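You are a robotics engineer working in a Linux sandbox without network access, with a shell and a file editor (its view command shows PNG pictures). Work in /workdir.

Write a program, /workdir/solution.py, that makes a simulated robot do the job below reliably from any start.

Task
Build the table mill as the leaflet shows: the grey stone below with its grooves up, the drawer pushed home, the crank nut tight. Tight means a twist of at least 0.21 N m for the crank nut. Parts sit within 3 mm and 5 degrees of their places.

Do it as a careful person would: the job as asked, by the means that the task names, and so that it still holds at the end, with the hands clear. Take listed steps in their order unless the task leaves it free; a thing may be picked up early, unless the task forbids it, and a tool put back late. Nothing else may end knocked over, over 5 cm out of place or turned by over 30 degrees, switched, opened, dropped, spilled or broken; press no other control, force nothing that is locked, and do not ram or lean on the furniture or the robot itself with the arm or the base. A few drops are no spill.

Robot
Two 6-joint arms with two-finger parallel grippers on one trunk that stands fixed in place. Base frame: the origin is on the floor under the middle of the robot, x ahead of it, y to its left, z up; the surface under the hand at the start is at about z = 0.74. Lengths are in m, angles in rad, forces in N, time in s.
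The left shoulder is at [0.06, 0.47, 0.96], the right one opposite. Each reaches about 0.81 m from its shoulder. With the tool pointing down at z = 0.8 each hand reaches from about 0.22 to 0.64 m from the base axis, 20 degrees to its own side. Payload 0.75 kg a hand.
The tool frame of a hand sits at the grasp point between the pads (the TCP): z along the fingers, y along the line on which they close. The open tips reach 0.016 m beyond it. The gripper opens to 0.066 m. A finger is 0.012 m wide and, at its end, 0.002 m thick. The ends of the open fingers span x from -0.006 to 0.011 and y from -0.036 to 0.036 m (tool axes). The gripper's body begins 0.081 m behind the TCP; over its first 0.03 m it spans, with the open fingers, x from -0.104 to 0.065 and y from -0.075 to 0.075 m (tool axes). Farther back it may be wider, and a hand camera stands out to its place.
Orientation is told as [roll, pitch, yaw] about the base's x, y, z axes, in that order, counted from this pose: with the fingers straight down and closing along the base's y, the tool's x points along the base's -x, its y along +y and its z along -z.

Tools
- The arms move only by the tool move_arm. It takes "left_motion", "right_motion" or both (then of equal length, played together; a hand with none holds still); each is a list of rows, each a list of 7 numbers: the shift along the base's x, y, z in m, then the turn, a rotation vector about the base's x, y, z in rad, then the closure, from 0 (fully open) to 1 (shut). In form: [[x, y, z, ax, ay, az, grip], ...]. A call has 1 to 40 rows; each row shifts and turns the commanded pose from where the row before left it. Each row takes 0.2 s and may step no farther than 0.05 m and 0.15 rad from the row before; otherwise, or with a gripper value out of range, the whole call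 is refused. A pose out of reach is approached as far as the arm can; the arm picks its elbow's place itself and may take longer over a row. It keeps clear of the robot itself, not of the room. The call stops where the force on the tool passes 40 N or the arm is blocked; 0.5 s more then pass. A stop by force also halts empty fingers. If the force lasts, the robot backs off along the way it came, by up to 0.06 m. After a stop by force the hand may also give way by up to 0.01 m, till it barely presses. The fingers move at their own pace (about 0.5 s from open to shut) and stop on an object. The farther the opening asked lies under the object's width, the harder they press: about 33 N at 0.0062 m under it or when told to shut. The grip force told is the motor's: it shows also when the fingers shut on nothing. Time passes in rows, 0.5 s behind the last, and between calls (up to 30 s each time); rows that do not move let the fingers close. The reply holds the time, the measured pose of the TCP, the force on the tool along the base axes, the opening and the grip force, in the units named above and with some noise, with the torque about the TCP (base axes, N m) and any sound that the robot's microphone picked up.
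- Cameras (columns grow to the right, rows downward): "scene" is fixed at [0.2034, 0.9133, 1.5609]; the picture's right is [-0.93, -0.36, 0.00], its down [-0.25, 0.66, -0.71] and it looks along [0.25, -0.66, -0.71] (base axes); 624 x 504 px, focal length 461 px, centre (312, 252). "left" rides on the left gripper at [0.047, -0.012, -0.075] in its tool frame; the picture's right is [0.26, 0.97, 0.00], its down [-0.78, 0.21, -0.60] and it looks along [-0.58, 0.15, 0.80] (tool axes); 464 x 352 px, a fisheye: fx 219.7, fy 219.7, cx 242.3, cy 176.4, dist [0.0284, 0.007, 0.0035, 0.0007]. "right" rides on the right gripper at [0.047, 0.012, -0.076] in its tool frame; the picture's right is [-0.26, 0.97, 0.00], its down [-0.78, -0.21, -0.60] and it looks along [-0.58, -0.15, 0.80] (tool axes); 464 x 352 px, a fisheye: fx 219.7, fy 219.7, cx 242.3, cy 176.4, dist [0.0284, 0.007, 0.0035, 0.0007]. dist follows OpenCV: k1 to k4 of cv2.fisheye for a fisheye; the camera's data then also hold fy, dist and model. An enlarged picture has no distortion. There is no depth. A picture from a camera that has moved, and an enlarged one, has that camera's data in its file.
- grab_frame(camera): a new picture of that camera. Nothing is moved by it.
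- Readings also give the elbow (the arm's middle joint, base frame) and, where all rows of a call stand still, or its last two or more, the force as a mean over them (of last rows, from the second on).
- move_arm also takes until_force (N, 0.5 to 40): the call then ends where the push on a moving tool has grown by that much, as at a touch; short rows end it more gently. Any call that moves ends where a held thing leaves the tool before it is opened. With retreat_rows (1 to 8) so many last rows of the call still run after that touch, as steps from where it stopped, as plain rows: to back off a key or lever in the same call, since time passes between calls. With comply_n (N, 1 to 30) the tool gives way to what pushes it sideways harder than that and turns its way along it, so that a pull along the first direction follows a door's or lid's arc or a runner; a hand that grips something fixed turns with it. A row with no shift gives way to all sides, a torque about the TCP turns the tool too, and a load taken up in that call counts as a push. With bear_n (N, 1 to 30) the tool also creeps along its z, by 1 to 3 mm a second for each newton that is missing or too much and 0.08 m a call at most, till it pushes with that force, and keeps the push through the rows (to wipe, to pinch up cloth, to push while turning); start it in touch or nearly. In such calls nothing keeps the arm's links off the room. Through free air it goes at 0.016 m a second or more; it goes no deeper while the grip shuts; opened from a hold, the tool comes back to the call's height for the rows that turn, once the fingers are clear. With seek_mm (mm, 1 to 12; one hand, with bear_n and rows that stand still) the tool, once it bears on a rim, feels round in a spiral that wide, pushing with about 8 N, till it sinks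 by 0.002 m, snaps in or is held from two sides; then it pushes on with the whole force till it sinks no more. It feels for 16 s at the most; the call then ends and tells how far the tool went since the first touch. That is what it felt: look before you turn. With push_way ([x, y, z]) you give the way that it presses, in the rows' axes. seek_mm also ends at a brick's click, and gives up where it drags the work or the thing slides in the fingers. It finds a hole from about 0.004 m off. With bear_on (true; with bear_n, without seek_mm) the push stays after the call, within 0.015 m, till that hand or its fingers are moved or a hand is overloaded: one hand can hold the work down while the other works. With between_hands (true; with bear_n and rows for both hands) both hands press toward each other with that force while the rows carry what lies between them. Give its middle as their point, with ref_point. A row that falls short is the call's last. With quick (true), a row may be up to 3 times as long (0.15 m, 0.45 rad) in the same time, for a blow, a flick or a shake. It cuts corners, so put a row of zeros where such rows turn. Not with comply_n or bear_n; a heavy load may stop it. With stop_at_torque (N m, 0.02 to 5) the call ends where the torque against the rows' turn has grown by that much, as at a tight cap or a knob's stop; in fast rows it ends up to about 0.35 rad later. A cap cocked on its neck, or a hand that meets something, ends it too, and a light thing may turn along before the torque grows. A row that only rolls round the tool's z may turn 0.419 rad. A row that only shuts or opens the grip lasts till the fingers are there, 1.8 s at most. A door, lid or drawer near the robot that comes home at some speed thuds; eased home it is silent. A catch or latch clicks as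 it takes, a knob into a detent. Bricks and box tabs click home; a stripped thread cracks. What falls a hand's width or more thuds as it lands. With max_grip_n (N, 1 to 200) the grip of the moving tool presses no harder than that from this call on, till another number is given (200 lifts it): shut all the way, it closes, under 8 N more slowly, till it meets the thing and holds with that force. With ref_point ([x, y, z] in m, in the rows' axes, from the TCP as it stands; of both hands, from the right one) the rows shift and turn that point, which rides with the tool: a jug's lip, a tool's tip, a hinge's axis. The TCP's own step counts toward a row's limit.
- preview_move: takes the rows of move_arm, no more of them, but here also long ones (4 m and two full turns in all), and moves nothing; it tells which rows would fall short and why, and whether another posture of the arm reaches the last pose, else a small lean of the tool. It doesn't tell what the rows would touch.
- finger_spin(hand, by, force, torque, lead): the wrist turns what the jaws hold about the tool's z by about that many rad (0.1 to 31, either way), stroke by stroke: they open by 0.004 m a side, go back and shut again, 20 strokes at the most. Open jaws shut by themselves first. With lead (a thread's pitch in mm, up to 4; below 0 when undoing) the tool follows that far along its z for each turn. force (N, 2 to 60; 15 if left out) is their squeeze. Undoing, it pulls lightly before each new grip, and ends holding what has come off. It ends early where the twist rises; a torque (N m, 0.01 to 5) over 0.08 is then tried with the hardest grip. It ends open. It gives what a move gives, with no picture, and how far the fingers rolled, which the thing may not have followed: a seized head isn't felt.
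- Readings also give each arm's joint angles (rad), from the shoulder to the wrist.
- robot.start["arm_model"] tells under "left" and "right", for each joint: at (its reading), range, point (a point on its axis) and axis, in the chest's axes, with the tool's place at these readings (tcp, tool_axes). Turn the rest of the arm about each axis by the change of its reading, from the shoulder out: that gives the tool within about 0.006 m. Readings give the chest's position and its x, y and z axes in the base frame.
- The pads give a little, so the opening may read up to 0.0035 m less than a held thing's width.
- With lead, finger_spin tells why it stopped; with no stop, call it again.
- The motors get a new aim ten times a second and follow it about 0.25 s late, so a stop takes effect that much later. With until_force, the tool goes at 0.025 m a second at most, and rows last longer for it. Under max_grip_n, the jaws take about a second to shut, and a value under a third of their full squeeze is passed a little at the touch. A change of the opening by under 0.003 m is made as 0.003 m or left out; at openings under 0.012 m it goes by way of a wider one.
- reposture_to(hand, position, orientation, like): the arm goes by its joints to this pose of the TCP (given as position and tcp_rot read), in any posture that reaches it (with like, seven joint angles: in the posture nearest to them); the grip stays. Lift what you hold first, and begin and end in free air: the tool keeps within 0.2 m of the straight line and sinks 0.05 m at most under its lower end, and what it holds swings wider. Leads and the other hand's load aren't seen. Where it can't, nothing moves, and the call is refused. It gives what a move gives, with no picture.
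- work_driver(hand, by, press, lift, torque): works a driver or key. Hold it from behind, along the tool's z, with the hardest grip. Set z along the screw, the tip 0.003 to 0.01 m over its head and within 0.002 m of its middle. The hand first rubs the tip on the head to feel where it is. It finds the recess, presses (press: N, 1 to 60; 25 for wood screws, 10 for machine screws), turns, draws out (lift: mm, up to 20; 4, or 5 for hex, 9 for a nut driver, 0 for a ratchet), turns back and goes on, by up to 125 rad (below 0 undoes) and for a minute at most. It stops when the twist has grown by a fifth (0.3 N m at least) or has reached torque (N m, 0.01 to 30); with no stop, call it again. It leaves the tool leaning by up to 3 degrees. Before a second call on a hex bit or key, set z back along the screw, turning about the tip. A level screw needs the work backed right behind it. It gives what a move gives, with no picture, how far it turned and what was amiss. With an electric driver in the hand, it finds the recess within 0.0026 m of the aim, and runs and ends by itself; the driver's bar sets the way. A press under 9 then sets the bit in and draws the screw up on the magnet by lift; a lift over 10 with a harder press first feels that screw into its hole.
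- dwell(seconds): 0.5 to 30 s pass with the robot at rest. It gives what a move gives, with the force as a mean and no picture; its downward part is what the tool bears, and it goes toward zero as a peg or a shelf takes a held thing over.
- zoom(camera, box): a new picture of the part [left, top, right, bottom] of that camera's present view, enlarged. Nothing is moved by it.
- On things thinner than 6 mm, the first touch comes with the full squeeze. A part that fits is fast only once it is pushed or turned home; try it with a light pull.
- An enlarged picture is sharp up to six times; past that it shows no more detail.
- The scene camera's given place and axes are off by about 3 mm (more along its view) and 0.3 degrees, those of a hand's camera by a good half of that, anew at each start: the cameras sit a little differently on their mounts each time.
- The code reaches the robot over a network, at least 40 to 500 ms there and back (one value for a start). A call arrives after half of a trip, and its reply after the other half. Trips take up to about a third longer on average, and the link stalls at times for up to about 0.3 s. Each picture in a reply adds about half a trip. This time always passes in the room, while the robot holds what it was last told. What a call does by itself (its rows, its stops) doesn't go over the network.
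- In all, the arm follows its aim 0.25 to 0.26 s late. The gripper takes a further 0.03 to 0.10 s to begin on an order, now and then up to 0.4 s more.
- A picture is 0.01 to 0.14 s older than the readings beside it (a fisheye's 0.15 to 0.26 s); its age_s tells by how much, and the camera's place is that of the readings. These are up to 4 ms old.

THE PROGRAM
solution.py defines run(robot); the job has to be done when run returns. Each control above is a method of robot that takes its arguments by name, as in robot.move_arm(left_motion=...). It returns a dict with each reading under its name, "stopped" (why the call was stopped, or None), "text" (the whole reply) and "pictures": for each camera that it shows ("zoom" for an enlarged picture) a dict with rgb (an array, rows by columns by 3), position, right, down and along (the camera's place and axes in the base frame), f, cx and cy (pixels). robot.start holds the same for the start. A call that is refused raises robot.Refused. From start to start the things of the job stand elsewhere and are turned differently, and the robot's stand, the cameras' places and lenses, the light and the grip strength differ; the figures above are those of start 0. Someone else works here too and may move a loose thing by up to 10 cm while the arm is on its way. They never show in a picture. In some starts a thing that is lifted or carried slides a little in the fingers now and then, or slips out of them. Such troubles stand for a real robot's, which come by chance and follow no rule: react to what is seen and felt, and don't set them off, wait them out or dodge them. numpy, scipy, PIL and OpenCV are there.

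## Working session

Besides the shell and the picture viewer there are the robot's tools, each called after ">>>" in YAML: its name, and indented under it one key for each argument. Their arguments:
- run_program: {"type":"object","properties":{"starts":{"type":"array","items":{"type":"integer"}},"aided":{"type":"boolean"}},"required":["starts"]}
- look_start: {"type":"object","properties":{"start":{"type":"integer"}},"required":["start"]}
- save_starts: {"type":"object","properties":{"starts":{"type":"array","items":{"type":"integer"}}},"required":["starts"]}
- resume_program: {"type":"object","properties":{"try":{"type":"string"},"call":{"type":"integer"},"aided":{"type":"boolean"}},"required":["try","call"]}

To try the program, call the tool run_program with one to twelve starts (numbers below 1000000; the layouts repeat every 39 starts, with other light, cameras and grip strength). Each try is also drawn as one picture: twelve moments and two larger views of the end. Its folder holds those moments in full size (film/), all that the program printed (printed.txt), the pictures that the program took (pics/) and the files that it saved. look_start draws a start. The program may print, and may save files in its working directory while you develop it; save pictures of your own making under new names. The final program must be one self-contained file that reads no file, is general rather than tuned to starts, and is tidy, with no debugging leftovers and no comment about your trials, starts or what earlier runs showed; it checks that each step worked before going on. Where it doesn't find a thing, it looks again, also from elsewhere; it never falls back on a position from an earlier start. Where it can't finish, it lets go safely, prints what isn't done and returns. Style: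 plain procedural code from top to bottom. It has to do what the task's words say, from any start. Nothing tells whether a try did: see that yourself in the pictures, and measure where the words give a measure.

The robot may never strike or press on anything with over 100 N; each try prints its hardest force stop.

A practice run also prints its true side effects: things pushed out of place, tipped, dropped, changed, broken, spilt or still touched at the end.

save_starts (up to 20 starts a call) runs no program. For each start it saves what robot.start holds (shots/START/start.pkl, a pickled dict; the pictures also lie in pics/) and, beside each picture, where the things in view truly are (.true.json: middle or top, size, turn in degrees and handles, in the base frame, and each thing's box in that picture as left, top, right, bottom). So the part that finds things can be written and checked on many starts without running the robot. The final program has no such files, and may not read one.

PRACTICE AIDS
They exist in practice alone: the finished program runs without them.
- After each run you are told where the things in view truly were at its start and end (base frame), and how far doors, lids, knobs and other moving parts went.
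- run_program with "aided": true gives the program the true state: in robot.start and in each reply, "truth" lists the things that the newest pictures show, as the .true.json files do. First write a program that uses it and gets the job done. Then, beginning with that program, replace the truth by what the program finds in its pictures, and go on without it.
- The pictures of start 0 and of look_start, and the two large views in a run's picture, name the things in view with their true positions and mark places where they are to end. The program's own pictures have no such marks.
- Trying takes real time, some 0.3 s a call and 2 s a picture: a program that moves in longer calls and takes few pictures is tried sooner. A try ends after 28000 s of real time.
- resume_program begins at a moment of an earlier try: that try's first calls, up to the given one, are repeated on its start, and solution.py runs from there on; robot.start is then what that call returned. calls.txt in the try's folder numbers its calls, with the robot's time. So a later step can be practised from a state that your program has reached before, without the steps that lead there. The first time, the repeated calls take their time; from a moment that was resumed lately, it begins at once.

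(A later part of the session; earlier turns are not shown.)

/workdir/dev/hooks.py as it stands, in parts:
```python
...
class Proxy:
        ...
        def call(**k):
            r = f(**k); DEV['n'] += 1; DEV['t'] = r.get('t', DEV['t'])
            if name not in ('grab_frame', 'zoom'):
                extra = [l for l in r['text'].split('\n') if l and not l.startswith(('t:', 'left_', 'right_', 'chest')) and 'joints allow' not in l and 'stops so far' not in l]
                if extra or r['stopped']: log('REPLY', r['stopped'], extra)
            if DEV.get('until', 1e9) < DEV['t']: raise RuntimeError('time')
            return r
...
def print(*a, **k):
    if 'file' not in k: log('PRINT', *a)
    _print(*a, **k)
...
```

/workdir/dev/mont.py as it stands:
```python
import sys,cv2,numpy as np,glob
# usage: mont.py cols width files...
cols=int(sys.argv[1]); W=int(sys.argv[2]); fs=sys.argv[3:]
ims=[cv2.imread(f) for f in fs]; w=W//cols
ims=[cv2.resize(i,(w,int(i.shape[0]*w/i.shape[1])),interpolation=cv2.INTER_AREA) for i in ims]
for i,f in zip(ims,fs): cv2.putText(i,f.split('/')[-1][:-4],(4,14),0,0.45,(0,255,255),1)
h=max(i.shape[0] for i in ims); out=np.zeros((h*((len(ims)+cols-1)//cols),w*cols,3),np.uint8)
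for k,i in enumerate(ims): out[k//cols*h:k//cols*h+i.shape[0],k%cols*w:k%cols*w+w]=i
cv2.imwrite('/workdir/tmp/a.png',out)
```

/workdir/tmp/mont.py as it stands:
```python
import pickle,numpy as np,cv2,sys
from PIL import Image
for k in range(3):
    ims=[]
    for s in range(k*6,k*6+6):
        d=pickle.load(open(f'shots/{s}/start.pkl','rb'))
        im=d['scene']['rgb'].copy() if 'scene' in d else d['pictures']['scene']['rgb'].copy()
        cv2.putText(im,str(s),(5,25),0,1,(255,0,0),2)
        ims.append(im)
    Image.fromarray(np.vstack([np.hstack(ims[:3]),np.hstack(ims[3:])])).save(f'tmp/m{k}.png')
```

View /workdir/tmp/a.png

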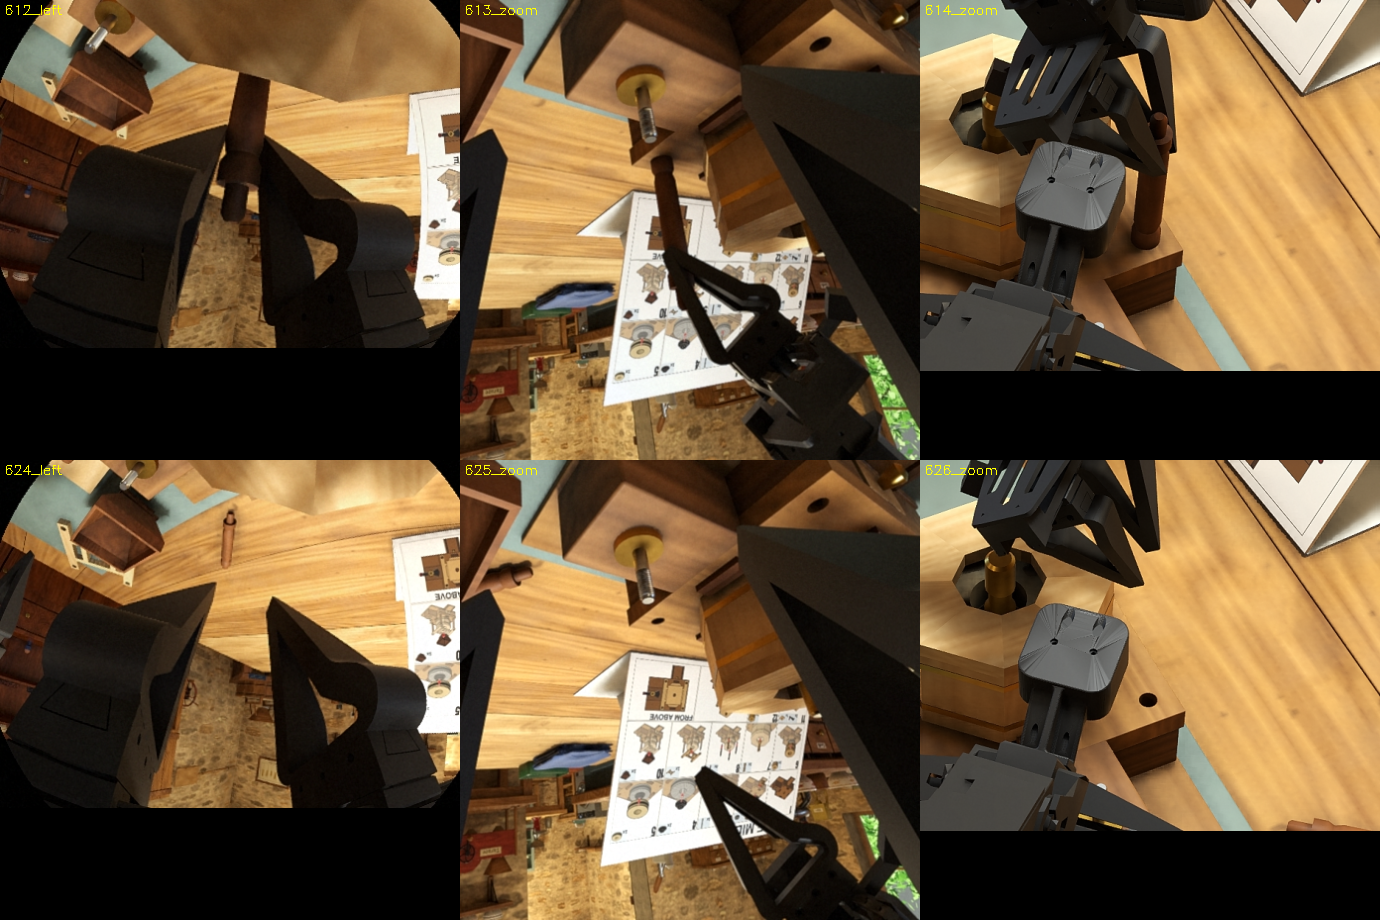

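```bash
cd /workdir && for s in 0 3 8 12; do echo "== $s"; grep -v "calibrate\|REPLY None \['stops" runs/032_start$s/log.txt | awk '/> mount leg1/{p=1} /> mount frame/{p=0} p' | grep -B3 -A5 "relax" | grep -v "^--\|slide.*left\b.*\]$" | grep "OFF\|relax\|REPLY\|measure" | cut -c1-130; done
```

```text
== 0
[620 892 146]   measure leg1 True score 0.73 l:0.71/149 r:0.76/100 moved [-0.1 0.1 0 8.7 8.4 2]
[620 892 146]   OFF leg1 [0.1 0.4 0.2 -12.3 2.2] yaw -0.7 left
[622 895 146]   relax (2) left [4.5 -3.5 4.6]
[632 904 146]   measure leg1 True score 0.79 l:0.82/130 r:0.73/132 s:0.81/104 moved [1.1 -0.6 0.3 11.3 7.6 -10.4]
[632 904 146]   OFF leg1 [0.5 0.6 0.3 1.4 -0.6] yaw -1.3 free
[670 958 151]   measure leg2 True score 0.74 l:0.72/184 r:0.76/93 moved [0.2 0.6 0.2 20.2 -8 -3.8]
[670 958 151]   OFF leg2 [3.2 -0.5 15.3 2.2 -28.2] yaw -0.5 left
[672 962 151]   relax (2) left [-1.2 -0.3 -1.4]
[677 966 151]   measure leg2 True score 0.75 l:0.73/184 r:0.80/107 moved [0 0.1 0.1 2.2 0.1 -0.5]
[677 966 151]   OFF leg2 [2.8 -0.5 31.4 0.4 9.4] yaw 0.4 left
[687 976 151]   measure leg2 True score 0.71 l:0.71/183 r:0.71/81 moved [0.1 -0.1 -0.1 6.9 0.8 -0.5]
[687 976 151]   OFF leg2 [0.2 0.5 0.6 3.6 -6.3] yaw -0.1 left
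[689 980 151]   relax (2) left [-3.2 0.5 1.9]
[698 988 151]   measure leg2 True score 0.74 l:0.73/138 r:0.70/90 s:0.89/34 moved [1.6 0.3 0.3 3 8.7 -1.7]
[698 988 151]   OFF leg2 [-0.2 0 0.3 4.3 0.2] yaw -0.5 free
[741 1046 165]   measure leg3 True score 0.57 r:0.51/171 l:0.66/81 s:0.61/102 moved [-0.1 0.1 0.2 2 -0.3 8.2]
[743 1052 165]   relax (2) right [-1.8 -1.2 4.2]
[751 1059 167]   measure leg3 True score 0.64 r:0.57/118 l:0.70/135 s:0.62/111 moved [0.7 0.7 0.4 0.8 3.6 2.2]
[791 1122 171]   measure leg3 True score 0.75 l:0.78/186 r:0.90/77 s:0.65/173 moved [-0.8 0 0.1 5.8 29.1 23.2]
[791 1122 171]   OFF leg3 [-0.7 0.3 0.5 23 24.5] yaw 1.4 left
[793 1126 171]   relax (2) left [1.2 -1.9 4.9]
[794 1127 171]   REPLY stopped in row 1 (left hand): the force on the tool passed its limit at 51 N (the readings are from after t
[795 1129 171]   REPLY None ['heard: thud, thud, thud, thud', 'stops so far: 1, the hardest at 51 N']
[876 1330 304]   measure leg3 True score 0.67 l:0.67/184 moved [0 -0.1 0 0.9 -0.6 0.7]
[876 1330 304]   OFF leg3 [0.8 -0.8 2.5 0.6 -20.3] yaw -0.5 left
[878 1334 304]   relax (2) left [3.1 -0.5 -2.4]
[885 1341 306]   measure leg3 True score 0.37 l:0.37/136 moved [2 -0.1 -1.6 -12.1 15.7 0.4]
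== 3
[570 784 141]   measure leg1 True score 0.78 l:0.72/142 r:0.76/100 s:0.84/161 moved [-0.3 0.3 0.1 12.2 12.8 14.6]
[570 784 141]   OFF leg1 [-0.5 0.5 0.6 23.8 12.8] yaw 1.1 left
[572 788 141]   relax (2) left [10 -7.6 1.5]
[574 790 141]   REPLY None ['heard: thud']
[581 796 144]   measure leg1 False score 0.04 l:0.06/113 r:0.09/135 s:0.01/205 moved [0 0 0 0 0 0]
== 8
[641 814 143]   measure leg1 True score 0.68 r:0.71/184 l:0.65/121 s:0.67/130 moved [-0.3 -0.7 0 -29.8 12 0.4]
[641 814 143]   OFF leg1 [-0.5 -1.9 15.3 -18.9 5.3] yaw -0.8 right
[643 816 143]   relax (2) right [7.2 5 -1.6]
[649 820 143]   measure leg1 True score 0.69 r:0.69/183 l:0.65/130 s:0.75/105 moved [0.1 0.1 0.1 2.6 -2 1.3]
[649 820 143]   OFF leg1 [1.8 -1.3 27.9 -2.9 7.6] yaw -0.2 right
[660 829 144]   measure leg1 True score 0.68 r:0.70/185 l:0.63/122 s:0.70/127 moved [-0.1 -0.3 -0.1 -13.9 3.5 1.5]
[660 829 144]   OFF leg1 [0.4 -1.3 15.3 -16.4 -23.5] yaw -0.7 right
[662 832 144]   relax (2) right [5.3 4.2 -1]
[668 836 144]   measure leg1 True score 0.68 r:0.66/183 l:0.67/129 s:0.75/97 moved [0.1 0.1 0.2 8.1 -5.5 0.8]
[668 836 144]   OFF leg1 [2.5 -0.6 31.6 0.8 11.4] yaw 0.0 right
[682 848 144]   measure leg1 True score 0.68 r:0.68/182 l:0.72/110 s:0.65/128 moved [0.4 0.5 -0.2 15.3 -12.8 4.9]
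[682 848 144]   OFF leg1 [0.3 1 0.5 -4.7 -28] yaw 0.3 right
[684 851 144]   relax (2) right [-9.6 -8.8 4.8]
[694 860 145]   measure leg1 True score 0.71 r:0.79/127 l:0.64/112 s:0.69/141 moved [-0.4 -2.4 0.2 -11.6 27.4 -1.4]
[694 860 145]   OFF leg1 [-0.5 0.7 0.1 4.4 -2] yaw 0.4 free
[734 916 164]   measure leg2 True score 0.53 r:0.58/170 l:0.52/125 s:0.35/40 moved [0 0 -0.1 -0.4 1.9 -2.6]
[736 921 164]   relax (2) right [-1.7 -2 1.7]
[744 927 166]   measure leg2 True score 0.58 r:0.62/118 l:0.56/138 s:0.57/127 moved [-0.9 0.1 0.5 4.8 -9.9 0.5]
[782 986 172]   measure leg2 True score 0.68 l:0.68/177 r:0.67/75 moved [-0.4 0.4 0.1 4 8.6 5]
[782 986 172]   OFF leg2 [0.8 -0.4 0.7 3.8 -9] yaw 0.5 left
[784 989 172]   relax (2) left [-2.2 -1.1 3.5]
[794 997 173]   measure leg2 True score 0.74 l:0.73/127 r:0.69/87 s:0.84/61 moved [1.3 1.2 0.3 6.7 5.5 10.7]
[794 997 173]   OFF leg2 [0.5 1.2 0.3 10 -1.1] yaw 1.1 free
[848 1056 178]   measure leg3 True score 0.69 r:0.78/175 l:0.62/116 s:0.65/207 moved [0.2 0.1 0.1 5 -6.6 1.2]
[848 1056 178]   OFF leg3 [-0.7 0.1 1.2 -8.2 6.6] yaw 0.3 right
[850 1060 178]   relax (2) right [0.1 -1 -1.4]
[858 1066 179]   measure leg3 True score 0.70 r:0.83/124 l:0.63/122 s:0.66/217 moved [-0.7 -2.1 0.3 13.2 10.6 -2.1]
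[858 1066 179]   OFF leg3 [0.1 0.1 0.2 3.9 -2.7] yaw 0.2 free
[901 1124 190]   measure leg4 True score 0.63 r:0.61/216 l:0.59/107 s:0.68/177 moved [0.1 -0.1 0 6.7 -7.3 15.6]
[901 1124 190]   OFF leg4 [-0.4 -0.5 0.6 -9.6 -24.2] yaw 1.3 right
[903 1129 190]   relax (2) right [-6.6 -7.5 2.8]
[912 1137 193]   measure leg4 True score 0.65 r:0.62/157 l:0.67/122 s:0.66/223 moved [0 1.4 0.4 -14.6 17.4 1.3]
[912 1137 193]   OFF leg4 [-0.6 0.2 0.4 3.4 0.3] yaw 1.2 free
== 12
[626 978 137]   measure leg1 True score 0.72 l:0.70/171 r:0.74/103 moved [-0.4 0.1 0 1.2 14.5 1.9]
[626 978 137]   OFF leg1 [0.2 0.3 1.3 3.4 16] yaw 0.3 left
[628 982 137]   relax (2) left [4.8 -2.9 1]
[637 991 138]   measure leg1 True score 0.81 l:0.83/131 r:0.77/132 s:0.84/102 moved [-0.4 -0.1 0.4 2.5 -16.2 0.4]
[637 991 138]   OFF leg1 [0 -0.3 0.4 -0.9 -1.6] yaw 0.2 free
[680 1058 143]   measure leg2 True score 0.74 l:0.73/179 r:0.65/76 s:0.86/90 moved [0 0.3 0.1 5.3 0.8 14.5]
[680 1058 143]   OFF leg2 [0 0.5 0.5 9.6 14.3] yaw 0.9 left
[682 1063 143]   relax (2) left [-6.8 0.9 0.9]
[690 1070 143]   measure leg2 True score 0.81 l:0.82/129 r:0.66/88 s:0.89/133 moved [0.5 6.3 0.3 -8.9 -5.4 8.1]
[690 1070 143]   OFF leg2 [0.6 0.1 0.3 1.8 -2.6] yaw 0.7 free
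[726 1129 153]   measure leg3 True score 0.70 r:0.64/167 l:0.82/78 moved [-0.1 0 -0.2 0.1 3.3 7.3]
[731 1134 154]   measure leg3 True score 0.70 r:0.65/168 l:0.81/78 moved [-0.1 -0.1 0.1 -1.4 2.6 2.7]
[733 1138 154]   relax (2) right [-4.2 -4.6 1.1]
[740 1146 155]   measure leg3 True score 0.63 r:0.60/117 l:0.67/134 moved [-1.6 0.2 0.5 -2.6 -18.1 -1.4]
[779 1211 159]   measure leg3 True score 0.74 l:0.71/199 r:0.91/78 s:0.70/180 moved [-0.3 -0.1 0 -0.2 9.9 -5.9]
[779 1211 159]   OFF leg3 [-0.4 0.4 0.4 -3.8 8] yaw -0.5 left
[781 1216 159]   relax (2) left [-1.1 0.6 2.4]
[789 1224 160]   measure leg3 True score 0.78 l:0.83/146 r:0.80/133 s:0.73/224 moved [0.6 -0.6 0.1 4.9 -0.6 3.3]
[789 1224 160]   OFF leg3 [-0.5 0.5 0.1 0.3 0.7] yaw -0.5 free
[833 1301 170]   measure leg4 True score 0.62 r:0.63/202 l:0.60/116 s:0.60/201 moved [0.1 0.1 0.2 6.2 -4.7 16.4]
[833 1301 170]   OFF leg4 [-0.4 -0.3 0.5 -1.2 -25.8] yaw 0.4 right
[835 1307 170]   relax (2) right [1.6 2.5 1.8]
[844 1316 170]   measure leg4 True score 0.69 r:0.66/166 l:0.70/132 s:0.71/214 moved [-0.8 0.7 0.2 -17.3 9.5 14]
[844 1316 170]   OFF leg4 [-0.5 -0.6 0.1 0.6 -2.1] yaw 1.2 free
```

```bash
cd /workdir && sed -n 172,200p runs/032_start8/log.txt | grep -v "calibrate\|REPLY None \['stops" | cut -c1-170; sed -n 181,222p runs/032_start12/log.txt | grep -v "calibrate\|REPLY None \['stops" | cut -c1-170
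```

```text
[168 248 60] > mount bed
[170 248 60]  all_in_place (2) True
[170 248 62]  plan_fetching (0) bed 3.4 left tilt 22 camz 0.38 w 40.7 at [-23.9 17.9 25.7]
[170 248 62]  > take bed 0.045
[172 264 63]   travel (2) left [2.4 2.6 0.1 3.8 -34.9 -1.3]
[174 264 64]   measure bed True score 0.76 l:0.72/172 s:0.77/300 moved [0.2 -0.3 -0.5 -0.8 -1.6 0]
[176 266 64]   settle (2) left [-0.2 -0.9 0.9 3.8 -0.9 -2.7]
[178 269 64]   slide (2) left left -0.5 [0.4 0.1 0.5 6.6 14.9 3.1] [0.4 -1.6 2.2]
[179 269 64]   measure bed True score 0.70 l:0.70/191 moved [-0.1 -0.1 0.5 -0.8 -2.4 0]
[179 269 64]   settle (0) left [-0.7 -1.5 -1.6 5.7 12.7 5.9]
[181 271 64]   slide (2) left left -0.7 [3.6 -1.3 1 0.1 4.5 2.4] [-8.2 3.6 4]
[183 273 64]   settle (2) left [0.2 -0.5 0.1 0.1 6.2 -2.2]
[184 274 64]   REPLY stopped in row 1 (left hand): the force on the tool passed its limit at 40 N (the readings are from after the stop); the commanded pose is now the me
[184 274 64]   set_opening (1) left 0.0 -> 48.3
[185 275 64]   set_opening (1) left 48.8 -> 49.0
[189 280 64]   slide (4) left left 0.5 [0.3 0.8 0.7 -9.8 -19.9 4.7] [1.6 -2 -4.8]
[191 282 64]   slide (2) left left -0.0 [-1 -0.2 -0.2 -8.7 -23.1 0.1] [-0.7 0.8 -4.6]
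[191 282 64]   ! Setback the left hand missed the bed
[191 282 64]  ! Setback the left hand missed the bed
[191 282 64] PRINT Trying anew: the left hand missed the bed.
[174 295 70] > mount bed
[176 295 70]  all_in_place (2) True
[176 295 74]  plan_fetching (0) bed 3.2 left tilt 23 camz 0.38 w 40.7 at [-29.6 -3.6 25.7]
[176 295 74]  > take bed 0.045
[177 314 75]   travel (1) left [1.8 2.5 2.5 -14.5 -7.2 0.9]
[179 314 76]   measure bed True score 0.71 l:0.51/171 s:0.83/300 moved [0.1 -0.2 -0.3 -1.4 -0.6 0]
[180 316 76]   settle (1) left [-1.3 -0.1 -1.3 3.6 6.4 -11.8]
[182 319 76]   slide (2) left left -1.8 [2.4 -0.1 1.8 1.2 -7.7 -13] [-8.5 1.9 2.8]
[183 319 76]   measure bed True score 0.54 l:0.54/197 moved [0.2 0.6 -0.6 4.2 -1.6 0]
[183 319 76]   settle (0) left [1.1 0.5 -1.8 3.3 -8.1 -14]
[186 324 76]   slide (3) left left 0.1 [0 0.4 -0.2 8.6 -7.9 -13.4] [-10.1 1.5 4.7]
[186 324 76]   settle (0) left [0 0.4 -0.2 8.6 -7.9 -13.4]
[187 326 76]   set_opening (1) left 0.0 -> 39.6
[192 335 76]   REPLY stopped in row 4 (left hand): the held thing left the tool; the commanded pose is now the measured one ['stopped in row 4 (left hand): the held thing
[192 335 76]   ! Setback the left arm stopped in row 4 (left hand): the held thing left the tool
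[192 335 76]  ! Setback the left arm stopped in row 4 (left hand): the held thing left the tool
[192 335 76] PRINT Trying anew: the left arm stopped in row 4 (left hand): the held thing left the tool.
[192 335 76] > take_stock
[193 343 76]  travel (1) left [-6.2 0.8 -7.3 -26.3 -32.5 -1.3]
[194 347 76]  travel (1) right [-3.9 -2.7 -0.1 1 3.1 11.5]
[195 347 76]  check_base 0.71/700 [0 0 -0.4]
[203 347 77]  measure spindle True score 0.73 s:0.74/45 s:0.73/38 s:0.70/45 moved [0 0 0 -0.1 -0.5 0]
[203 347 77]  measure rynd True score 0.70 s:0.70/172 s:0.71/148 moved [-0.5 0.5 0.3 -0.3 9.7 7.2]
[203 347 77]  measure runner True score 0.89 s:0.90/280 s:0.91/240 s:0.87/292 s:0.90/164 moved [0.3 -0.2 -0.3 -0.6 0 0]
[203 347 77]  measure case True score 0.76 s:0.77/300 s:0.74/300 moved [0.1 -0.1 -0.1 -0.7 0.3 0.2]
[203 347 77]  measure damsel True score 0.67 s:0.69/115 s:0.68/97 s:0.65/82 moved [0 -0.1 -0.1 2.2 -0.2 0]
[203 347 77]  measure leg1 True score 0.73 s:0.70/132 s:0.73/111 s:0.75/142 moved [0 0.2 0.1 1.4 0.3 0]
[203 347 77]  measure leg2 True score 0.73 s:0.74/98 s:0.73/80 s:0.71/61 moved [0.1 0.1 0 2.2 -0.6 0]
[203 347 77]  measure leg3 True score 0.71 s:0.70/91 s:0.73/79 moved [-0.1 0.4 0 3 -0.6 0]
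[203 347 77]  measure leg4 True score 0.67 s:0.70/89 s:0.64/74 moved [-0.1 0.2 0 2.1 0.7 0]
[203 347 77]  measure frame True score 0.79 s:0.80/300 s:0.78/300 s:0.79/300 moved [0.3 -0.6 -0.3 -0.2 -0.2 0.4]
[203 347 78]  measure hopper True score 0.75 s:0.72/300 s:0.78/300 s:0.76/300 s:0.75/284 moved [-0.4 0.8 0.5 0.4 -0.2 0.6]
[203 347 78]  measure crank True score 0.68 s:0.70/201 s:0.66/197 moved [0.6 -0.5 -0.9 -2.5 -3.1 0.1]
[203 347 78]  measure lid True score 0.83 s:0.85/289 s:0.80/243 s:0.79/205 s:0.86/300 moved [0.3 -0.5 -0.5 -1.4 0.2 -0.5]
[203 347 78]  measure nut True score 0.74 s:0.74/83 s:0.74/70 s:0.74/59 s:0.76/76 moved [0.1 -0.2 -0.1 -0.6 -1.1 19.3]
[203 347 81]  finds bed True 0.72@[601. 316.] 0.27@[583. 334.] 0.24@[760. 486.] 0.22@[764. 191.] 0.22@[772. 399.]
[203 347 81] > mount bed
[205 347 81]  all_in_place (2) True
[205 347 84]  plan_fetching (0) bed 3.3 left tilt 0 camz -0.0 w 37.3 at [-29.5 -10.5 27]
[205 347 84]  > take bed 0.045
```

```bash
cd /workdir && sed -n '910,1011p' runs/032_start12/log.txt | grep -v "calibrate\|REPLY None \['stops" | grep "OFF\|>\|plan\|check_base" | cut -c1-150; sed -n '1059,1600p' runs/032_start12/log.txt | grep -v "calibrate\|REPLY None \['stops" | grep "OFF\|> [a-z]\|plan\|swing 2\|REPLY" | cut -c1-150
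```

```text
[1001 1564 190] > mount crank
[1003 1564 191]  plan_fetching (0) crank 5.2 left tilt 45 camz 0.71 w 15.0 at [51.1 -7.2 33.9]
[1003 1564 191]  > take crank 0.045
[1015 1592 192]   set_opening (1) left 0.0 -> 15.2
[1021 1598 194]  > set_down left 0.032 0.032 0
[1037 1639 198]   OFF crank [1.1 0.5 45 -23.4 -9.9] yaw 0.0 left
[1055 1662 201]   OFF crank [0 0.2 2.4 14.8 71.6] yaw -2.3 left
[1061 1669 203]   OFF crank [0.4 0.2 0 -5.4 -7.4] yaw -0.9 left
[1064 1677 203]   set_opening (1) left 26.2 -> 26.4
[1071 1684 206]   OFF crank [0 -1.1 0.2 -1.6 -7.7] yaw -4.9 free
[1072 1684 206]  check_base 0.71/700 [0 0 -0.3]
[1072 1684 206]  plan_fetching (0) crank 3.1 right tilt 30 camz -0.51 w 15.7 at [53.5 -1.8 38.2]
[1072 1684 206]  > take crank 0.052000000000000005
[1076 1702 208]   OFF crank [0.2 -1 0.3 -0.1 -5.4] yaw -5.1 free
[1080 1709 209]   OFF crank [0.7 -0.6 -0.1 4 -4.9] yaw -4.7 free
[1084 1715 209]   set_opening (1) right 0.0 -> 15.2
[1093 1726 210]   OFF crank [1 -1.1 52.9 -32.8 4.4] yaw -5.9 right
[1093 1726 210]  > set_down right 0.032 0.032 0
[1098 1735 212]   OFF crank [2.9 -0.6 67.1 5.9 3.5] yaw -0.2 right
[1105 1743 212]   OFF crank [-0.9 0.5 44.7 13.4 -6.2] yaw 0.1 right
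[1120 1761 215]   OFF crank [-0.6 -0.2 1 16.1 -6.3] yaw 0.6 right
[1123 1770 215]   set_opening (1) right 26.2 -> 26.2
[1131 1777 217]   OFF crank [0.6 -0.1 0.3 1.6 -8.2] yaw 0.6 free
[1132 1777 217]  check_base 0.71/700 [0 -0.1 0]
[1132 1777 217] > mount lid
[1185 1858 222] > mount nut
[1187 1858 223]  plan_fetching (0) nut 3.0 right tilt 37 camz -0.6 w 27.0 at [-2.3 -4.1 23.2]
[1187 1858 223]  > take nut 0.045
[1204 1884 225]  > set_down right 0.0105 0.0105 0
[1209 1896 230]   OFF nut [-0.9 0.6 43.9 10.9 -0.1] yaw -0.3 right
[1214 1904 230]   OFF nut [-0.7 -0.4 22.7 -5.7 6.4] yaw -0.7 right
[1223 1914 232]   OFF nut [-0.1 -0.4 0.1 -8.6 7.2] yaw 1.4 right
[1234 1930 233]   OFF nut [-0.3 -0.3 0.1 -5.3 15.5] yaw 1.6 free
[1235 1930 233] > tighten
[1235 1930 234]  plan_strokes (0) right tilt 29 az 68 camz -0.48
[1238 1935 234]  OFF nut [0 0.1 0.1 0 0] yaw 3.0 free
[1244 1942 234]  OFF nut [-0.1 -0.1 0.3 0 0] yaw 2.9 free
[1253 1957 235]  OFF nut [0 0 0.2 0 0] yaw 21.7 free
[1271 1996 235]  OFF nut [0 -0.2 -0.4 0 0] yaw 25.9 free
[1289 2035 236]  OFF nut [-0.1 -0.2 -1.1 0 0] yaw 21.7 free
[1307 2074 236]  OFF nut [-0.1 -0.2 -1.6 0 0] yaw 23.7 free
[1325 2112 237]  OFF nut [0.2 -0.3 -2.2 0 0] yaw -29.7 free
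[1343 2151 237]  OFF nut [0 -0.3 -2.7 0 0] yaw -1.4 free
[1361 2191 238]  OFF nut [0 -0.4 -3.1 0 0] yaw -23.0 free
[1379 2230 239]  OFF nut [-0.1 -0.2 -3.8 0 0] yaw -0.3 free
[1397 2270 240]  OFF nut [-0.1 -0.2 -4.4 0 0] yaw 23.6 free
[1415 2310 240]  OFF nut [-0.1 -0.3 -4.9 0 0] yaw 8.3 free
[1433 2350 241]  OFF nut [0.1 -0.4 -5.1 0 0] yaw -29.8 free
[1451 2390 242]  OFF nut [0 -0.2 -5.8 0 0] yaw -28.1 free
[1469 2430 242]  OFF nut [0 -0.2 -6.3 0 0] yaw -26.4 free
[1487 2470 243]  OFF nut [0 -0.2 -6.9 0 0] yaw 23.2 free
[1493 2481 244]  OFF nut [0.1 -0.2 -7.1 0 0] yaw 26.9 free
[1495 2485 244]  swing 2 az 64 TZ 0.17 w 28.4 [-0.9 -3.3 27.6] [12.9 10.4 0.7]
[1496 2487 244]  swing 2 az 60 TZ 0.13 w 28.4 [-1 -3.1 27.6] [11.2 9.1 1.3]
[1497 2489 244]  swing 2 az 55 TZ 0.16 w 28.4 [-1.4 -2.7 27.7] [10.8 8.7 1.7]
[1498 2490 244]  swing 2 az 51 TZ 0.14 w 28.4 [-1.6 -2.6 27.7] [7.9 6.1 1.4]
[1499 2492 244]  swing 2 az 48 TZ 0.14 w 28.4 [-1.7 -2.4 27.8] [-0.5 -2.5 -0.8]
[1500 2494 244]  swing 2 az 43 TZ 0.25 w 28.2 [-2.1 -2.2 27.8] [2 -0.3 0]
[1501 2495 244]  swing 2 az 39 TZ 0.36 w 28.4 [-2.1 -2 27.9] [-5.8 -8.5 3.8]
[1502 2497 244]  swing 2 az 36 TZ 0.33 w 28.4 [-2.2 -1.9 27.9] [-0.4 -3.4 4.6]
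[1503 2499 244]  swing 2 az 32 TZ 0.35 w 28.8 [-2.7 -1.9 27.7] [-4.7 -7.7 4.6]
[1504 2500 244]  swing 2 az 28 TZ 0.36 w 29.0 [-3 -1.8 27.3] [-6.4 -9.6 5.3]
[1505 2502 244]  swing 2 az 24 TZ 0.3 w 29.0 [-3.4 -1.6 26.8] [-4.8 -8.1 6.5]
[1509 2507 246]  OFF nut [0.1 0 -7.3 0 0] yaw 9.6 free
[1514 2517 246]  swing 2 az 69 TZ 0.28 w 25.3 [-1.2 -4.4 20.3] [16.6 13.4 -3.1]
[1515 2519 246]  swing 2 az 64 TZ 0.31 w 25.3 [-1.5 -4.4 20.3] [20.3 17 -5.6]
[1516 2520 246]  swing 2 az 60 TZ 0.4 w 25.3 [-2 -4.6 20.3] [24.6 20.9 -7.1]
[1517 2522 246]  swing 2 az 56 TZ 0.43 w 25.3 [-2.4 -4.5 20.5] [25.4 22 -7.6]
[1518 2524 246]  REPLY stopped in row 4 (right hand): the force on the tool passed its limit at 40 N (the readings are from after the stop); the comma
[1527 2537 246] > take_stock
[1538 2547 246] > tighten
[1538 2547 247]  plan_strokes (0) right tilt 32 az 64 camz -0.53
[1541 2558 247]  OFF nut [0.2 0.3 -7.5 0 0] yaw -6.3 free
[1545 2563 248]  OFF nut [0.3 0.3 -7.4 0 0] yaw -9.9 free
[1554 2579 249]  OFF nut [0.4 0.4 -7.6 0 0] yaw -6.6 free
[1572 2620 249]  OFF nut [0.5 0.5 -7.8 0 0] yaw -5.1 free
[1590 2659 250]  OFF nut [0.3 0.6 -7.6 0 0] yaw -5.6 free
[1596 2670 251]  OFF nut [0.3 0.4 -7.4 0 0] yaw -6.2 free
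[1601 2679 251]  swing 2 az 64 TZ 0.07 w 27.5 [-1.1 -3.5 26.4] [12 9.7 1.7]
[1602 2680 251]  swing 2 az 60 TZ -0.01 w 26.4 [-1.7 -3.7 26.2] [11.8 9.9 1.4]
[1603 2682 251]  swing 2 az 56 TZ 0.05 w 25.5 [-2.6 -4.3 26.1] [13.2 11 0.9]
[1604 2684 251]  swing 2 az 51 TZ 0.34 w 25.3 [-2.8 -4.4 26.1] [8.3 6.5 0.7]
[1605 2686 251]  swing 2 az 48 TZ 0.45 w 26.0 [-3.6 -4.9 25.8] [5.8 2.6 1.3]
[1606 2687 251]  swing 2 az 43 TZ 0.44 w 26.8 [-4.1 -4.7 25.7] [-8.8 -11.3 5.3]
[1607 2689 251]  swing 2 az 39 TZ 0.44 w 27.5 [-4.2 -4.1 25.5] [-8.4 -11 6.8]
[1608 2690 251]  swing 2 az 36 TZ 0.3 w 27.7 [-4 -3.3 25.6] [-13.4 -16.7 7.5]
[1609 2692 251]  swing 2 az 32 TZ 0.31 w 28.6 [-3.7 -2.5 25.6] [-11.4 -14 6.1]
[1610 2694 251]  swing 2 az 28 TZ 0.33 w 28.8 [-3 -1.8 25.5] [-9.5 -13.4 3.9]
[1611 2695 251]  swing 2 az 24 TZ 0.35 w 29.0 [-2.7 -1.5 25.7] [-5.9 -10 2.6]
[1615 2701 252]  OFF nut [0.1 0.1 -7.4 0 0] yaw -9.6 free
```

View /workdir/runs/032_start12/film.png

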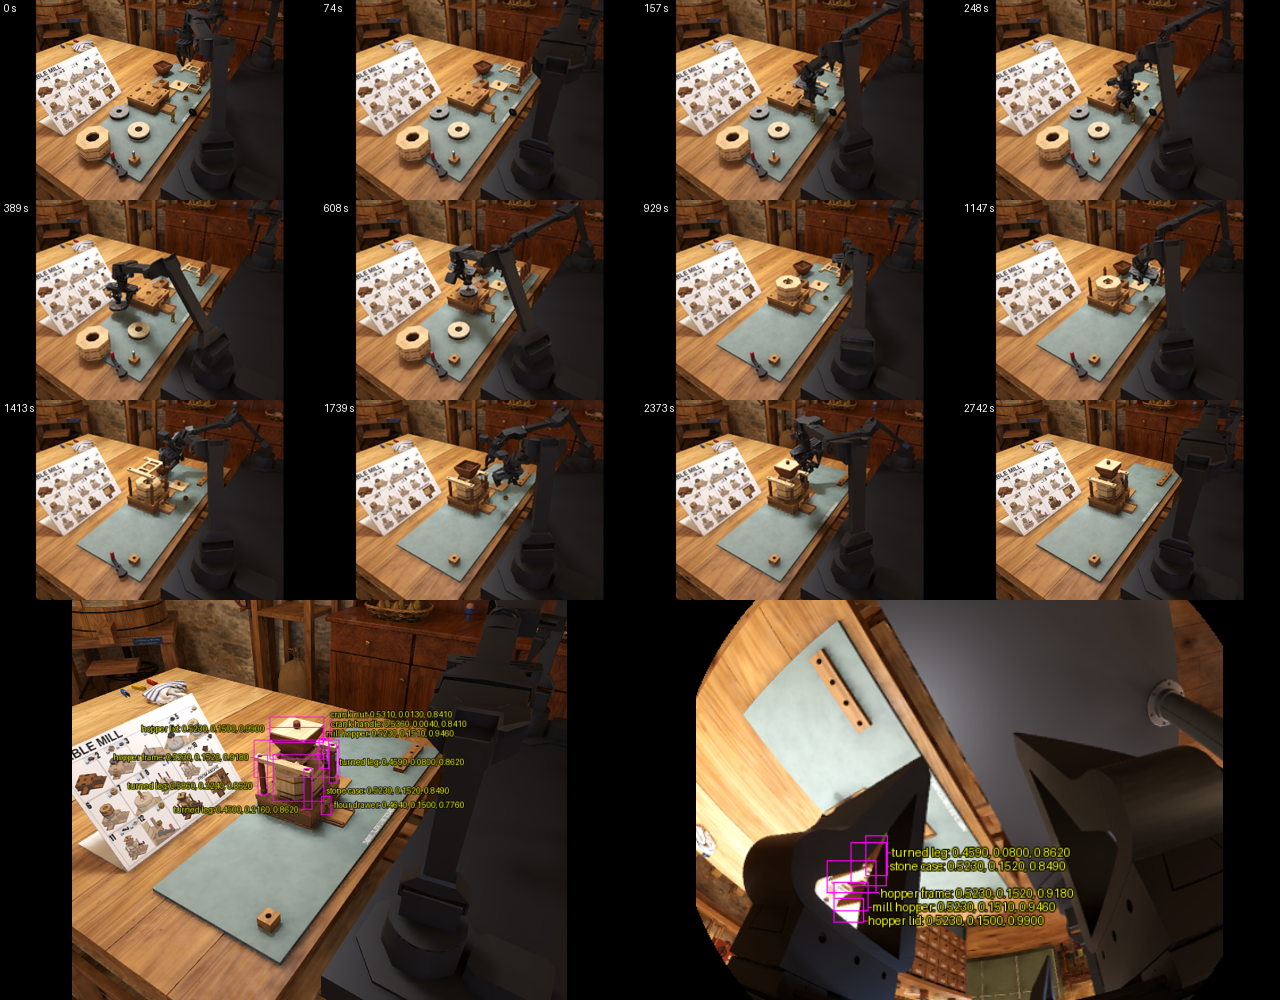

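```bash
cd /workdir && sed -n '1059,1600p' runs/032_start12/log.txt | grep -v "calibrate\|REPLY None \['stops" | grep "check_base" | cut -c1-150 | awk '{printf "%s %s %s %s %s | ", $1,$5,$6,$7,$8}'; echo; sed -n '1395,1440p' runs/032_start12/log.txt | grep -v "REPLY None \['stops\|swing 2" | cut -c1-150; cat > dev/pics.py <<'EOF'
import sys,os,re
# usage: pics.py rundir call... -> picture files of these calls (or the next picture call)
d=sys.argv[1]
calls=[l.split() for l in open(d+'/calls.txt') if l[0].isdigit()]
pc=[int(c[0]) for c in calls if c[-1] in('grab_frame','zoom')]
fs=sorted((f for f in os.listdir(d+'/pics') if f.endswith('.png') and int(f.split('_')[0])>0),key=lambda f:int(f.split('_')[0]))
off=len(fs)-len(pc)
for a in sys.argv[2:]:
    k=next(i for i,c in enumerate(pc) if c>=int(a)); print(d+'/pics/'+fs[k+off],end=' ')
EOF
python3 dev/mont.py 3 1380 $(python3 dev/pics.py runs/032_start12 1244 1397 1493 1509 1545 1615)
```

```text
[1235 0.62/700 [-0.2 -0.4 -2.3] | [1237 0.64/700 [0 0 0.5] | [1243 0.62/700 [0 0 0] | [1252 0.63/700 [0 0 -0.4] | [1270 0.62/700 [0 0 0.7] | [1288 0.62/700 [0 0 -0.9] | [1306 0.61/700 [0 0 0.1] | [1324 0.61/700 [0 0 -0.1] | [1342 0.61/700 [-0.1 0 0.3] | [1360 0.62/700 [0 0 -0.7] | [1378 0.61/700 [0 0 0] | [1396 0.63/700 [0 0 -0.2] | [1414 0.61/700 [-0.1 0 -0.5] | [1432 0.63/700 [-0.1 0 0.2] | [1450 0.62/700 [0 0 0.3] | [1468 0.60/700 [-0.1 0 -0.6] | [1486 0.61/700 [0 0 0.6] | [1492 0.62/700 [0 -0.1 -1.1] | [1508 0.62/700 [-2.4 -2.7 69.9] | [1530 0.61/700 [-0.1 0 0] | [1540 0.62/700 [0 0 -0.2] | [1544 0.61/700 [0 0 -0.2] | [1553 0.62/700 [0 -0.1 -0.2] | [1571 0.63/700 [0.1 0 0.1] | [1589 0.63/700 [0 0 0.4] | [1595 0.62/700 [0 0 -0.1] | [1614 0.62/700 [0 0.2 -0.6] | 
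[1493 2481 244]  measure nut True score 0.67 r:0.67/132 moved [0.1 0 -0.2 0 0 65.1]
[1493 2481 244]  OFF nut [0.1 -0.2 -7.1 0 0] yaw 26.9 free
[1493 2481 244]  settle (0) right [0.7 0.7 -1.6 -0.7 0.7 5.5]
[1494 2484 244]  set_opening (1) right 0.0 -> 28.4
[1506 2504 244]  set_opening (1) right 38.0 -> 38.1
[1507 2507 244]  swing 8 az 67 TZ -1.27 w 37.8 [-1.8 -10.2 13.9] [-13.7 -10.9 4.8]
[1508 2507 245]  check_base 0.62/700 [-2.4 -2.7 69.9]
[1509 2507 245]  calibrate right True score 0.58/692 [-0.3 0.4 0 -0.4 -1 -1.4] r [-0.3 0.4 0 -0.4 -1 -1.3]
[1509 2507 246]  measure nut True score 0.61 r:0.61/131 moved [0 0.2 -0.2 0 0 -302.8]
[1509 2507 246]  OFF nut [0.1 0 -7.3 0 0] yaw 9.6 free
[1512 2514 246]  settle (3) right [0 0.6 6 4.8 -5.8 -1.3]
[1513 2516 246]  set_opening (1) right 0.0 -> 25.3
[1518 2524 246]  REPLY stopped in row 4 (right hand): the force on the tool passed its limit at 40 N (the readings are from after the stop); the comma
[1519 2526 246]  set_opening (1) right 38.0 -> 38.5
[1520 2527 246]  set_opening (1) right 38.0 -> 38.5
[1525 2534 246]  slide (5) right left -2.5 [-0.9 -0.4 -2.8 8.1 -12.7 -0.6] [-4.8 -5.1 -1.8]
[1527 2537 246]  slide (2) right left -0.5 [0.1 -0.2 -0.5 11.6 -16.5 0.7] [13 13.7 -0.5]
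[1527 2537 246]  ! Setback the right arm stopped in row 4 (right hand): the force on the tool passed its limit at 40 N (the readings are from after th
[1527 2537 246] PRINT Trying anew: the right arm stopped in row 4 (right hand): the force on the tool passed its limit at 40 N (the readings are from 
[1527 2537 246] > take_stock
[1528 2542 246]  travel (1) left [-8.2 1.1 1.3 7 -5.9 2.9]
```

View /workdir/tmp/a.png

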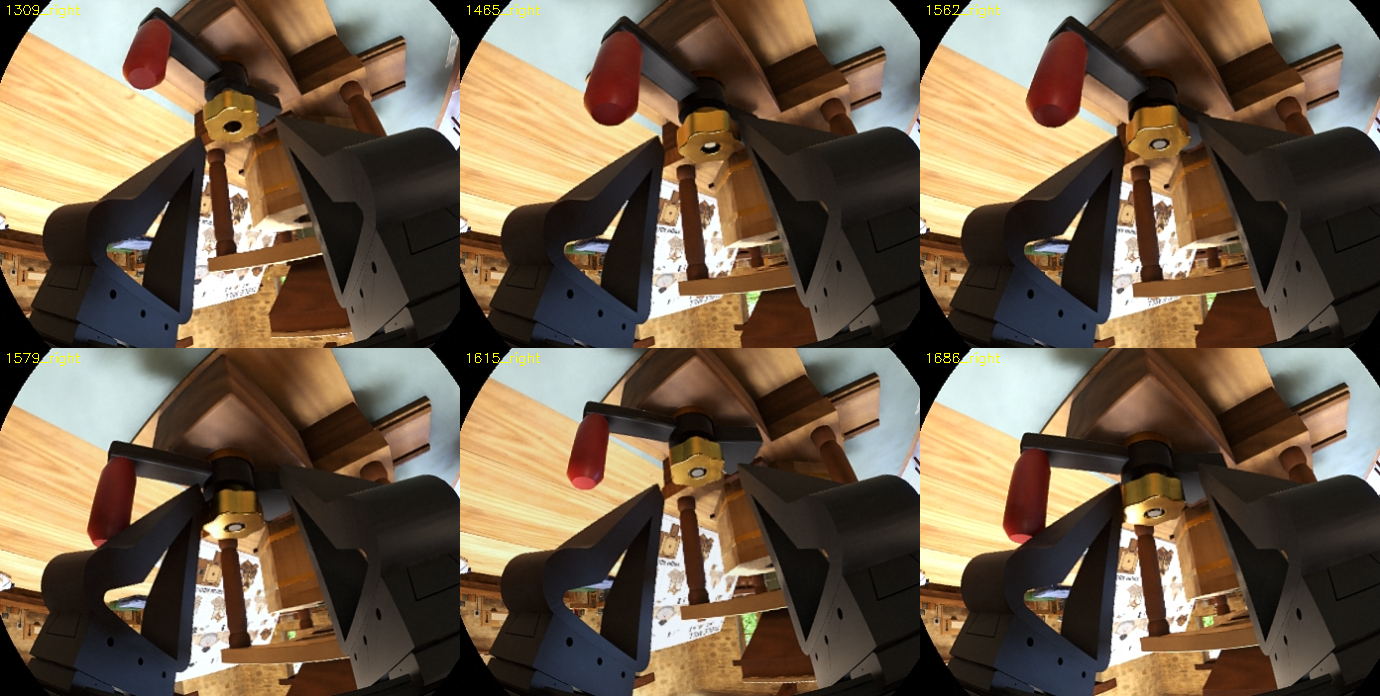

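```bash
cd /workdir && grep -v "calibrate\|REPLY None \['stops" runs/032_start8/log.txt | awk '/> mount frame/{p=1} p' | awk '/take_stock/{exit} 1' | cut -c1-150; ls runs/032_start8/dbg | grep frame | tr '\n' ' '
```

```text
[913 1137 193] > mount frame
[915 1137 193]  all_in_place (2) True
[915 1137 194]  plan_fetching (0) frame 6.9 right tilt 0 camz -0.0 w 22.0 at [-2.5 68 18]
[915 1137 194]  > take frame 0.045
[916 1148 195]   travel (1) right [0.1 1.6 -5.2 9.5 11.2 5.1]
[918 1148 195]   measure frame True score 0.77 r:0.75/300 s:0.79/297 moved [0.3 -0.5 -0.1 -1.2 -3.5 0.9]
[920 1151 195]   settle (2) right [2.8 -0.5 1.6 2.8 -11.8 3]
[922 1153 195]   slide (2) right left -0.9 [0 -0.5 0.9 1.4 -5.7 3.3] [-3.7 -1 2.4]
[923 1153 195]   measure frame True score 0.75 r:0.75/300 moved [0.1 -0.1 0.6 3.4 -1.8 0.1]
[923 1153 195]   settle (0) right [-0.2 -0.5 -0.9 5.4 -9.1 3.2]
[926 1157 195]   slide (3) right left -0.3 [0.1 -0.1 0.3 4.4 -12.6 5.2] [-6.4 -0.4 2.4]
[926 1157 195]   settle (0) right [0.1 -0.1 0.3 4.4 -12.6 5.2]
[927 1158 195]   set_opening (1) right 0.0 -> 21.0
[931 1163 195]   slide (4) right left 0.6 [-1.6 -0.1 0.6 6.3 -31.7 0.2] [-0.9 -0.2 -5.3]
[933 1163 195]   measure frame True score 0.77 r:0.75/300 s:0.81/166 moved [-0.2 0.2 0.7 3.4 -6.6 -3]
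[933 1163 196]  > hand_over right
[934 1172 197]   travel (1) right [-1.2 -2 -2.2 8.7 16.7 9.6]
[934 1172 197]   settle (0) right [-1.2 -2 -2.2 8.7 16.7 9.6]
[935 1172 197]   measure frame True score 0.66 r:0.66/300 moved [0 -0.1 0.2 1.8 3.4 2.2]
[936 1178 198]   travel (1) left [-4.7 -3.2 10.2 -19.9 -34.5 32.5]
[938 1178 198]   measure frame True score 0.66 l:0.64/300 s:0.67/300 moved [-0.2 -0.3 -0.2 -4.8 4.1 -2.8]
[939 1180 198]   settle (1) left [2.6 1.2 0.5 1.2 4.8 3.4]
[941 1183 198]   slide (2) left left 0.3 [0.3 -0.4 -0.2 -5.7 4.6 3.3] [0.8 -9.9 2.2]
[942 1183 198]   measure frame True score 0.70 l:0.70/300 moved [-0.4 0 -0.5 -3.8 2.1 -0.9]
[942 1183 198]   settle (0) left [-1.3 0.2 -2.9 -3.5 2.8 3.5]
[945 1186 198]   slide (3) left left -1.7 [-0.4 -0.5 1.6 11 8.4 -12] [1.6 -3.2 3.1]
[945 1186 198]   settle (0) left [-0.4 -0.5 1.6 11 8.4 -12]
[946 1187 198]   set_opening (1) left 0.0 -> 21.3
[948 1190 198]   relax (2) right [-0.4 -2.1 -0.1]
[949 1191 198]   set_opening (1) right 33.0 -> 32.9
[952 1194 198]   slide (3) right left 0.4 [-0.2 0.2 0.4 10.9 -9.1 3.3] [-3.3 -4.2 -3.6]
[954 1197 198]   slide (2) right left 1.2 [0 -0.7 1.1 16.9 -17.1 7.5] [-0.1 0 -4.7]
[956 1197 198]   measure frame True score 0.66 l:0.70/300 r:0.63/300 moved [-2 0.1 -1 6.7 -0.4 1.5]
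[956 1197 198]  > set_down left 0.015 0.015
[957 1203 199]   travel (1) left [6.1 0.5 6.9 -3.3 -22.1 -3.9]
[961 1207 200]   measure frame True score 0.67 l:0.73/300 r:0.54/228 s:0.71/300 moved [0.1 -0.2 -0.4 -5.9 -3.2 2.9]
[961 1207 200]   OFF frame [-2.9 -0.5 37.4 -32 -7.7] yaw 0.4 left
[962 1208 200]   settle (1) left [0.5 1.2 -1.5 5.8 3.8 -9.3]
[964 1211 200]   slide (2) left left -1.1 [1.4 0.5 1.2 -2.2 3 -2] [0.1 -0.5 2.1]
[967 1211 202]   measure frame True score 0.65 l:0.68/300 r:0.55/265 s:0.71/300 moved [0.1 0 -0.6 -2.3 5.1 1]
[967 1211 202]   OFF frame [1.1 -0.2 26.6 -5 -4.1] yaw 0.1 left
[967 1211 202]   settle (0) left [-1 0.1 -2.6 2.6 -3.2 -1.9]
[968 1214 202]   slide (1) left left 1.0 [1.1 0.2 -1.2 -6.8 -8.6 -3.8] [-4.6 5.7 0.3]
[972 1218 202]   settle (4) left [0.4 0 1.6 -4.9 -8.6 -16.5]
[977 1224 202]   slide (5) left left 0.6 [-1.7 -2.1 -0.7 20.2 19 -22.6] [2.2 0 6.1]
[980 1224 204]   measure frame True score 0.66 l:0.74/300 r:0.47/247 s:0.72/300 moved [0.2 0.5 6.1 -89.7 14 2.4]
[980 1224 204]   OFF frame [3.5 2.3 8.8 1.7 -171.2] yaw 1.4 left
[983 1229 204]   settle (3) left [1.5 -0.2 1.6 -11.4 1.1 1.5]
[986 1229 206]   measure frame True score 0.66 l:0.74/300 r:0.48/253 s:0.72/300 moved [0.4 0.5 8.5 -108.1 7.6 6.2]
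[986 1229 206]   OFF frame [1.4 0.2 8.6 -14.3 -154.5] yaw 0.2 left
[989 1235 207]   settle (3) left [0.4 -0.2 -0.1 -8.5 1.4 7.9]
[992 1235 209]   measure frame True score 0.67 l:0.75/300 r:0.50/249 s:0.74/300 moved [0.2 0.1 6.8 -96 15.4 2.3]
[992 1235 209]   OFF frame [1.9 0.3 8.7 25.2 140.1] yaw -0.4 left
[994 1240 209]   relax (2) left [-1 0.6 0]
[995 1241 209]   set_opening (1) left 32.0 -> 32.2
[998 1245 209]   slide (3) left left 0.9 [-0.6 0 0.7 -21.2 -21.4 -5.1] [0.8 0.6 -4.2]
[1000 1248 209]   slide (2) left left 1.0 [-0.3 1 1 -20.7 -23.5 0.4] [0.1 -1.7 -5.4]
[1003 1248 212]   measure frame False score 0.14 l:0.13/300 r:0.21/245 s:0.10/300 moved [0 0 0 0 0 0]
[1003 1248 212]   OFF frame [-0.4 0.5 0 25.2 131.4] yaw -0.6 free
[1003 1248 212]   ! Setback the frame is not where it should be
[1003 1248 212]  ! Setback the frame is not where it should be
[1003 1248 212] PRINT Trying anew: the frame is not where it should be.
1003_frame_left.jpg 1003_frame_right.jpg 1003_frame_scene.jpg 1020_frame_left.jpg 1020_frame_scene.jpg 1024_frame_left.jpg 1046_frame_left.jpg 1046_frame_scene.jpg 1050_frame_left.jpg 1074_frame_left.jpg 1074_frame_scene.jpg 1094_frame_left.jpg 1094_frame_scene.jpg 1109_frame_scene.jpg 1116_frame_left.jpg 1116_frame_scene.jpg 1138_frame_scene.jpg 1145_frame_left.jpg 1145_frame_scene.jpg 1165_frame_left.jpg 1165_frame_scene.jpg 1193_frame_left.jpg 1193_frame_scene.jpg 
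```

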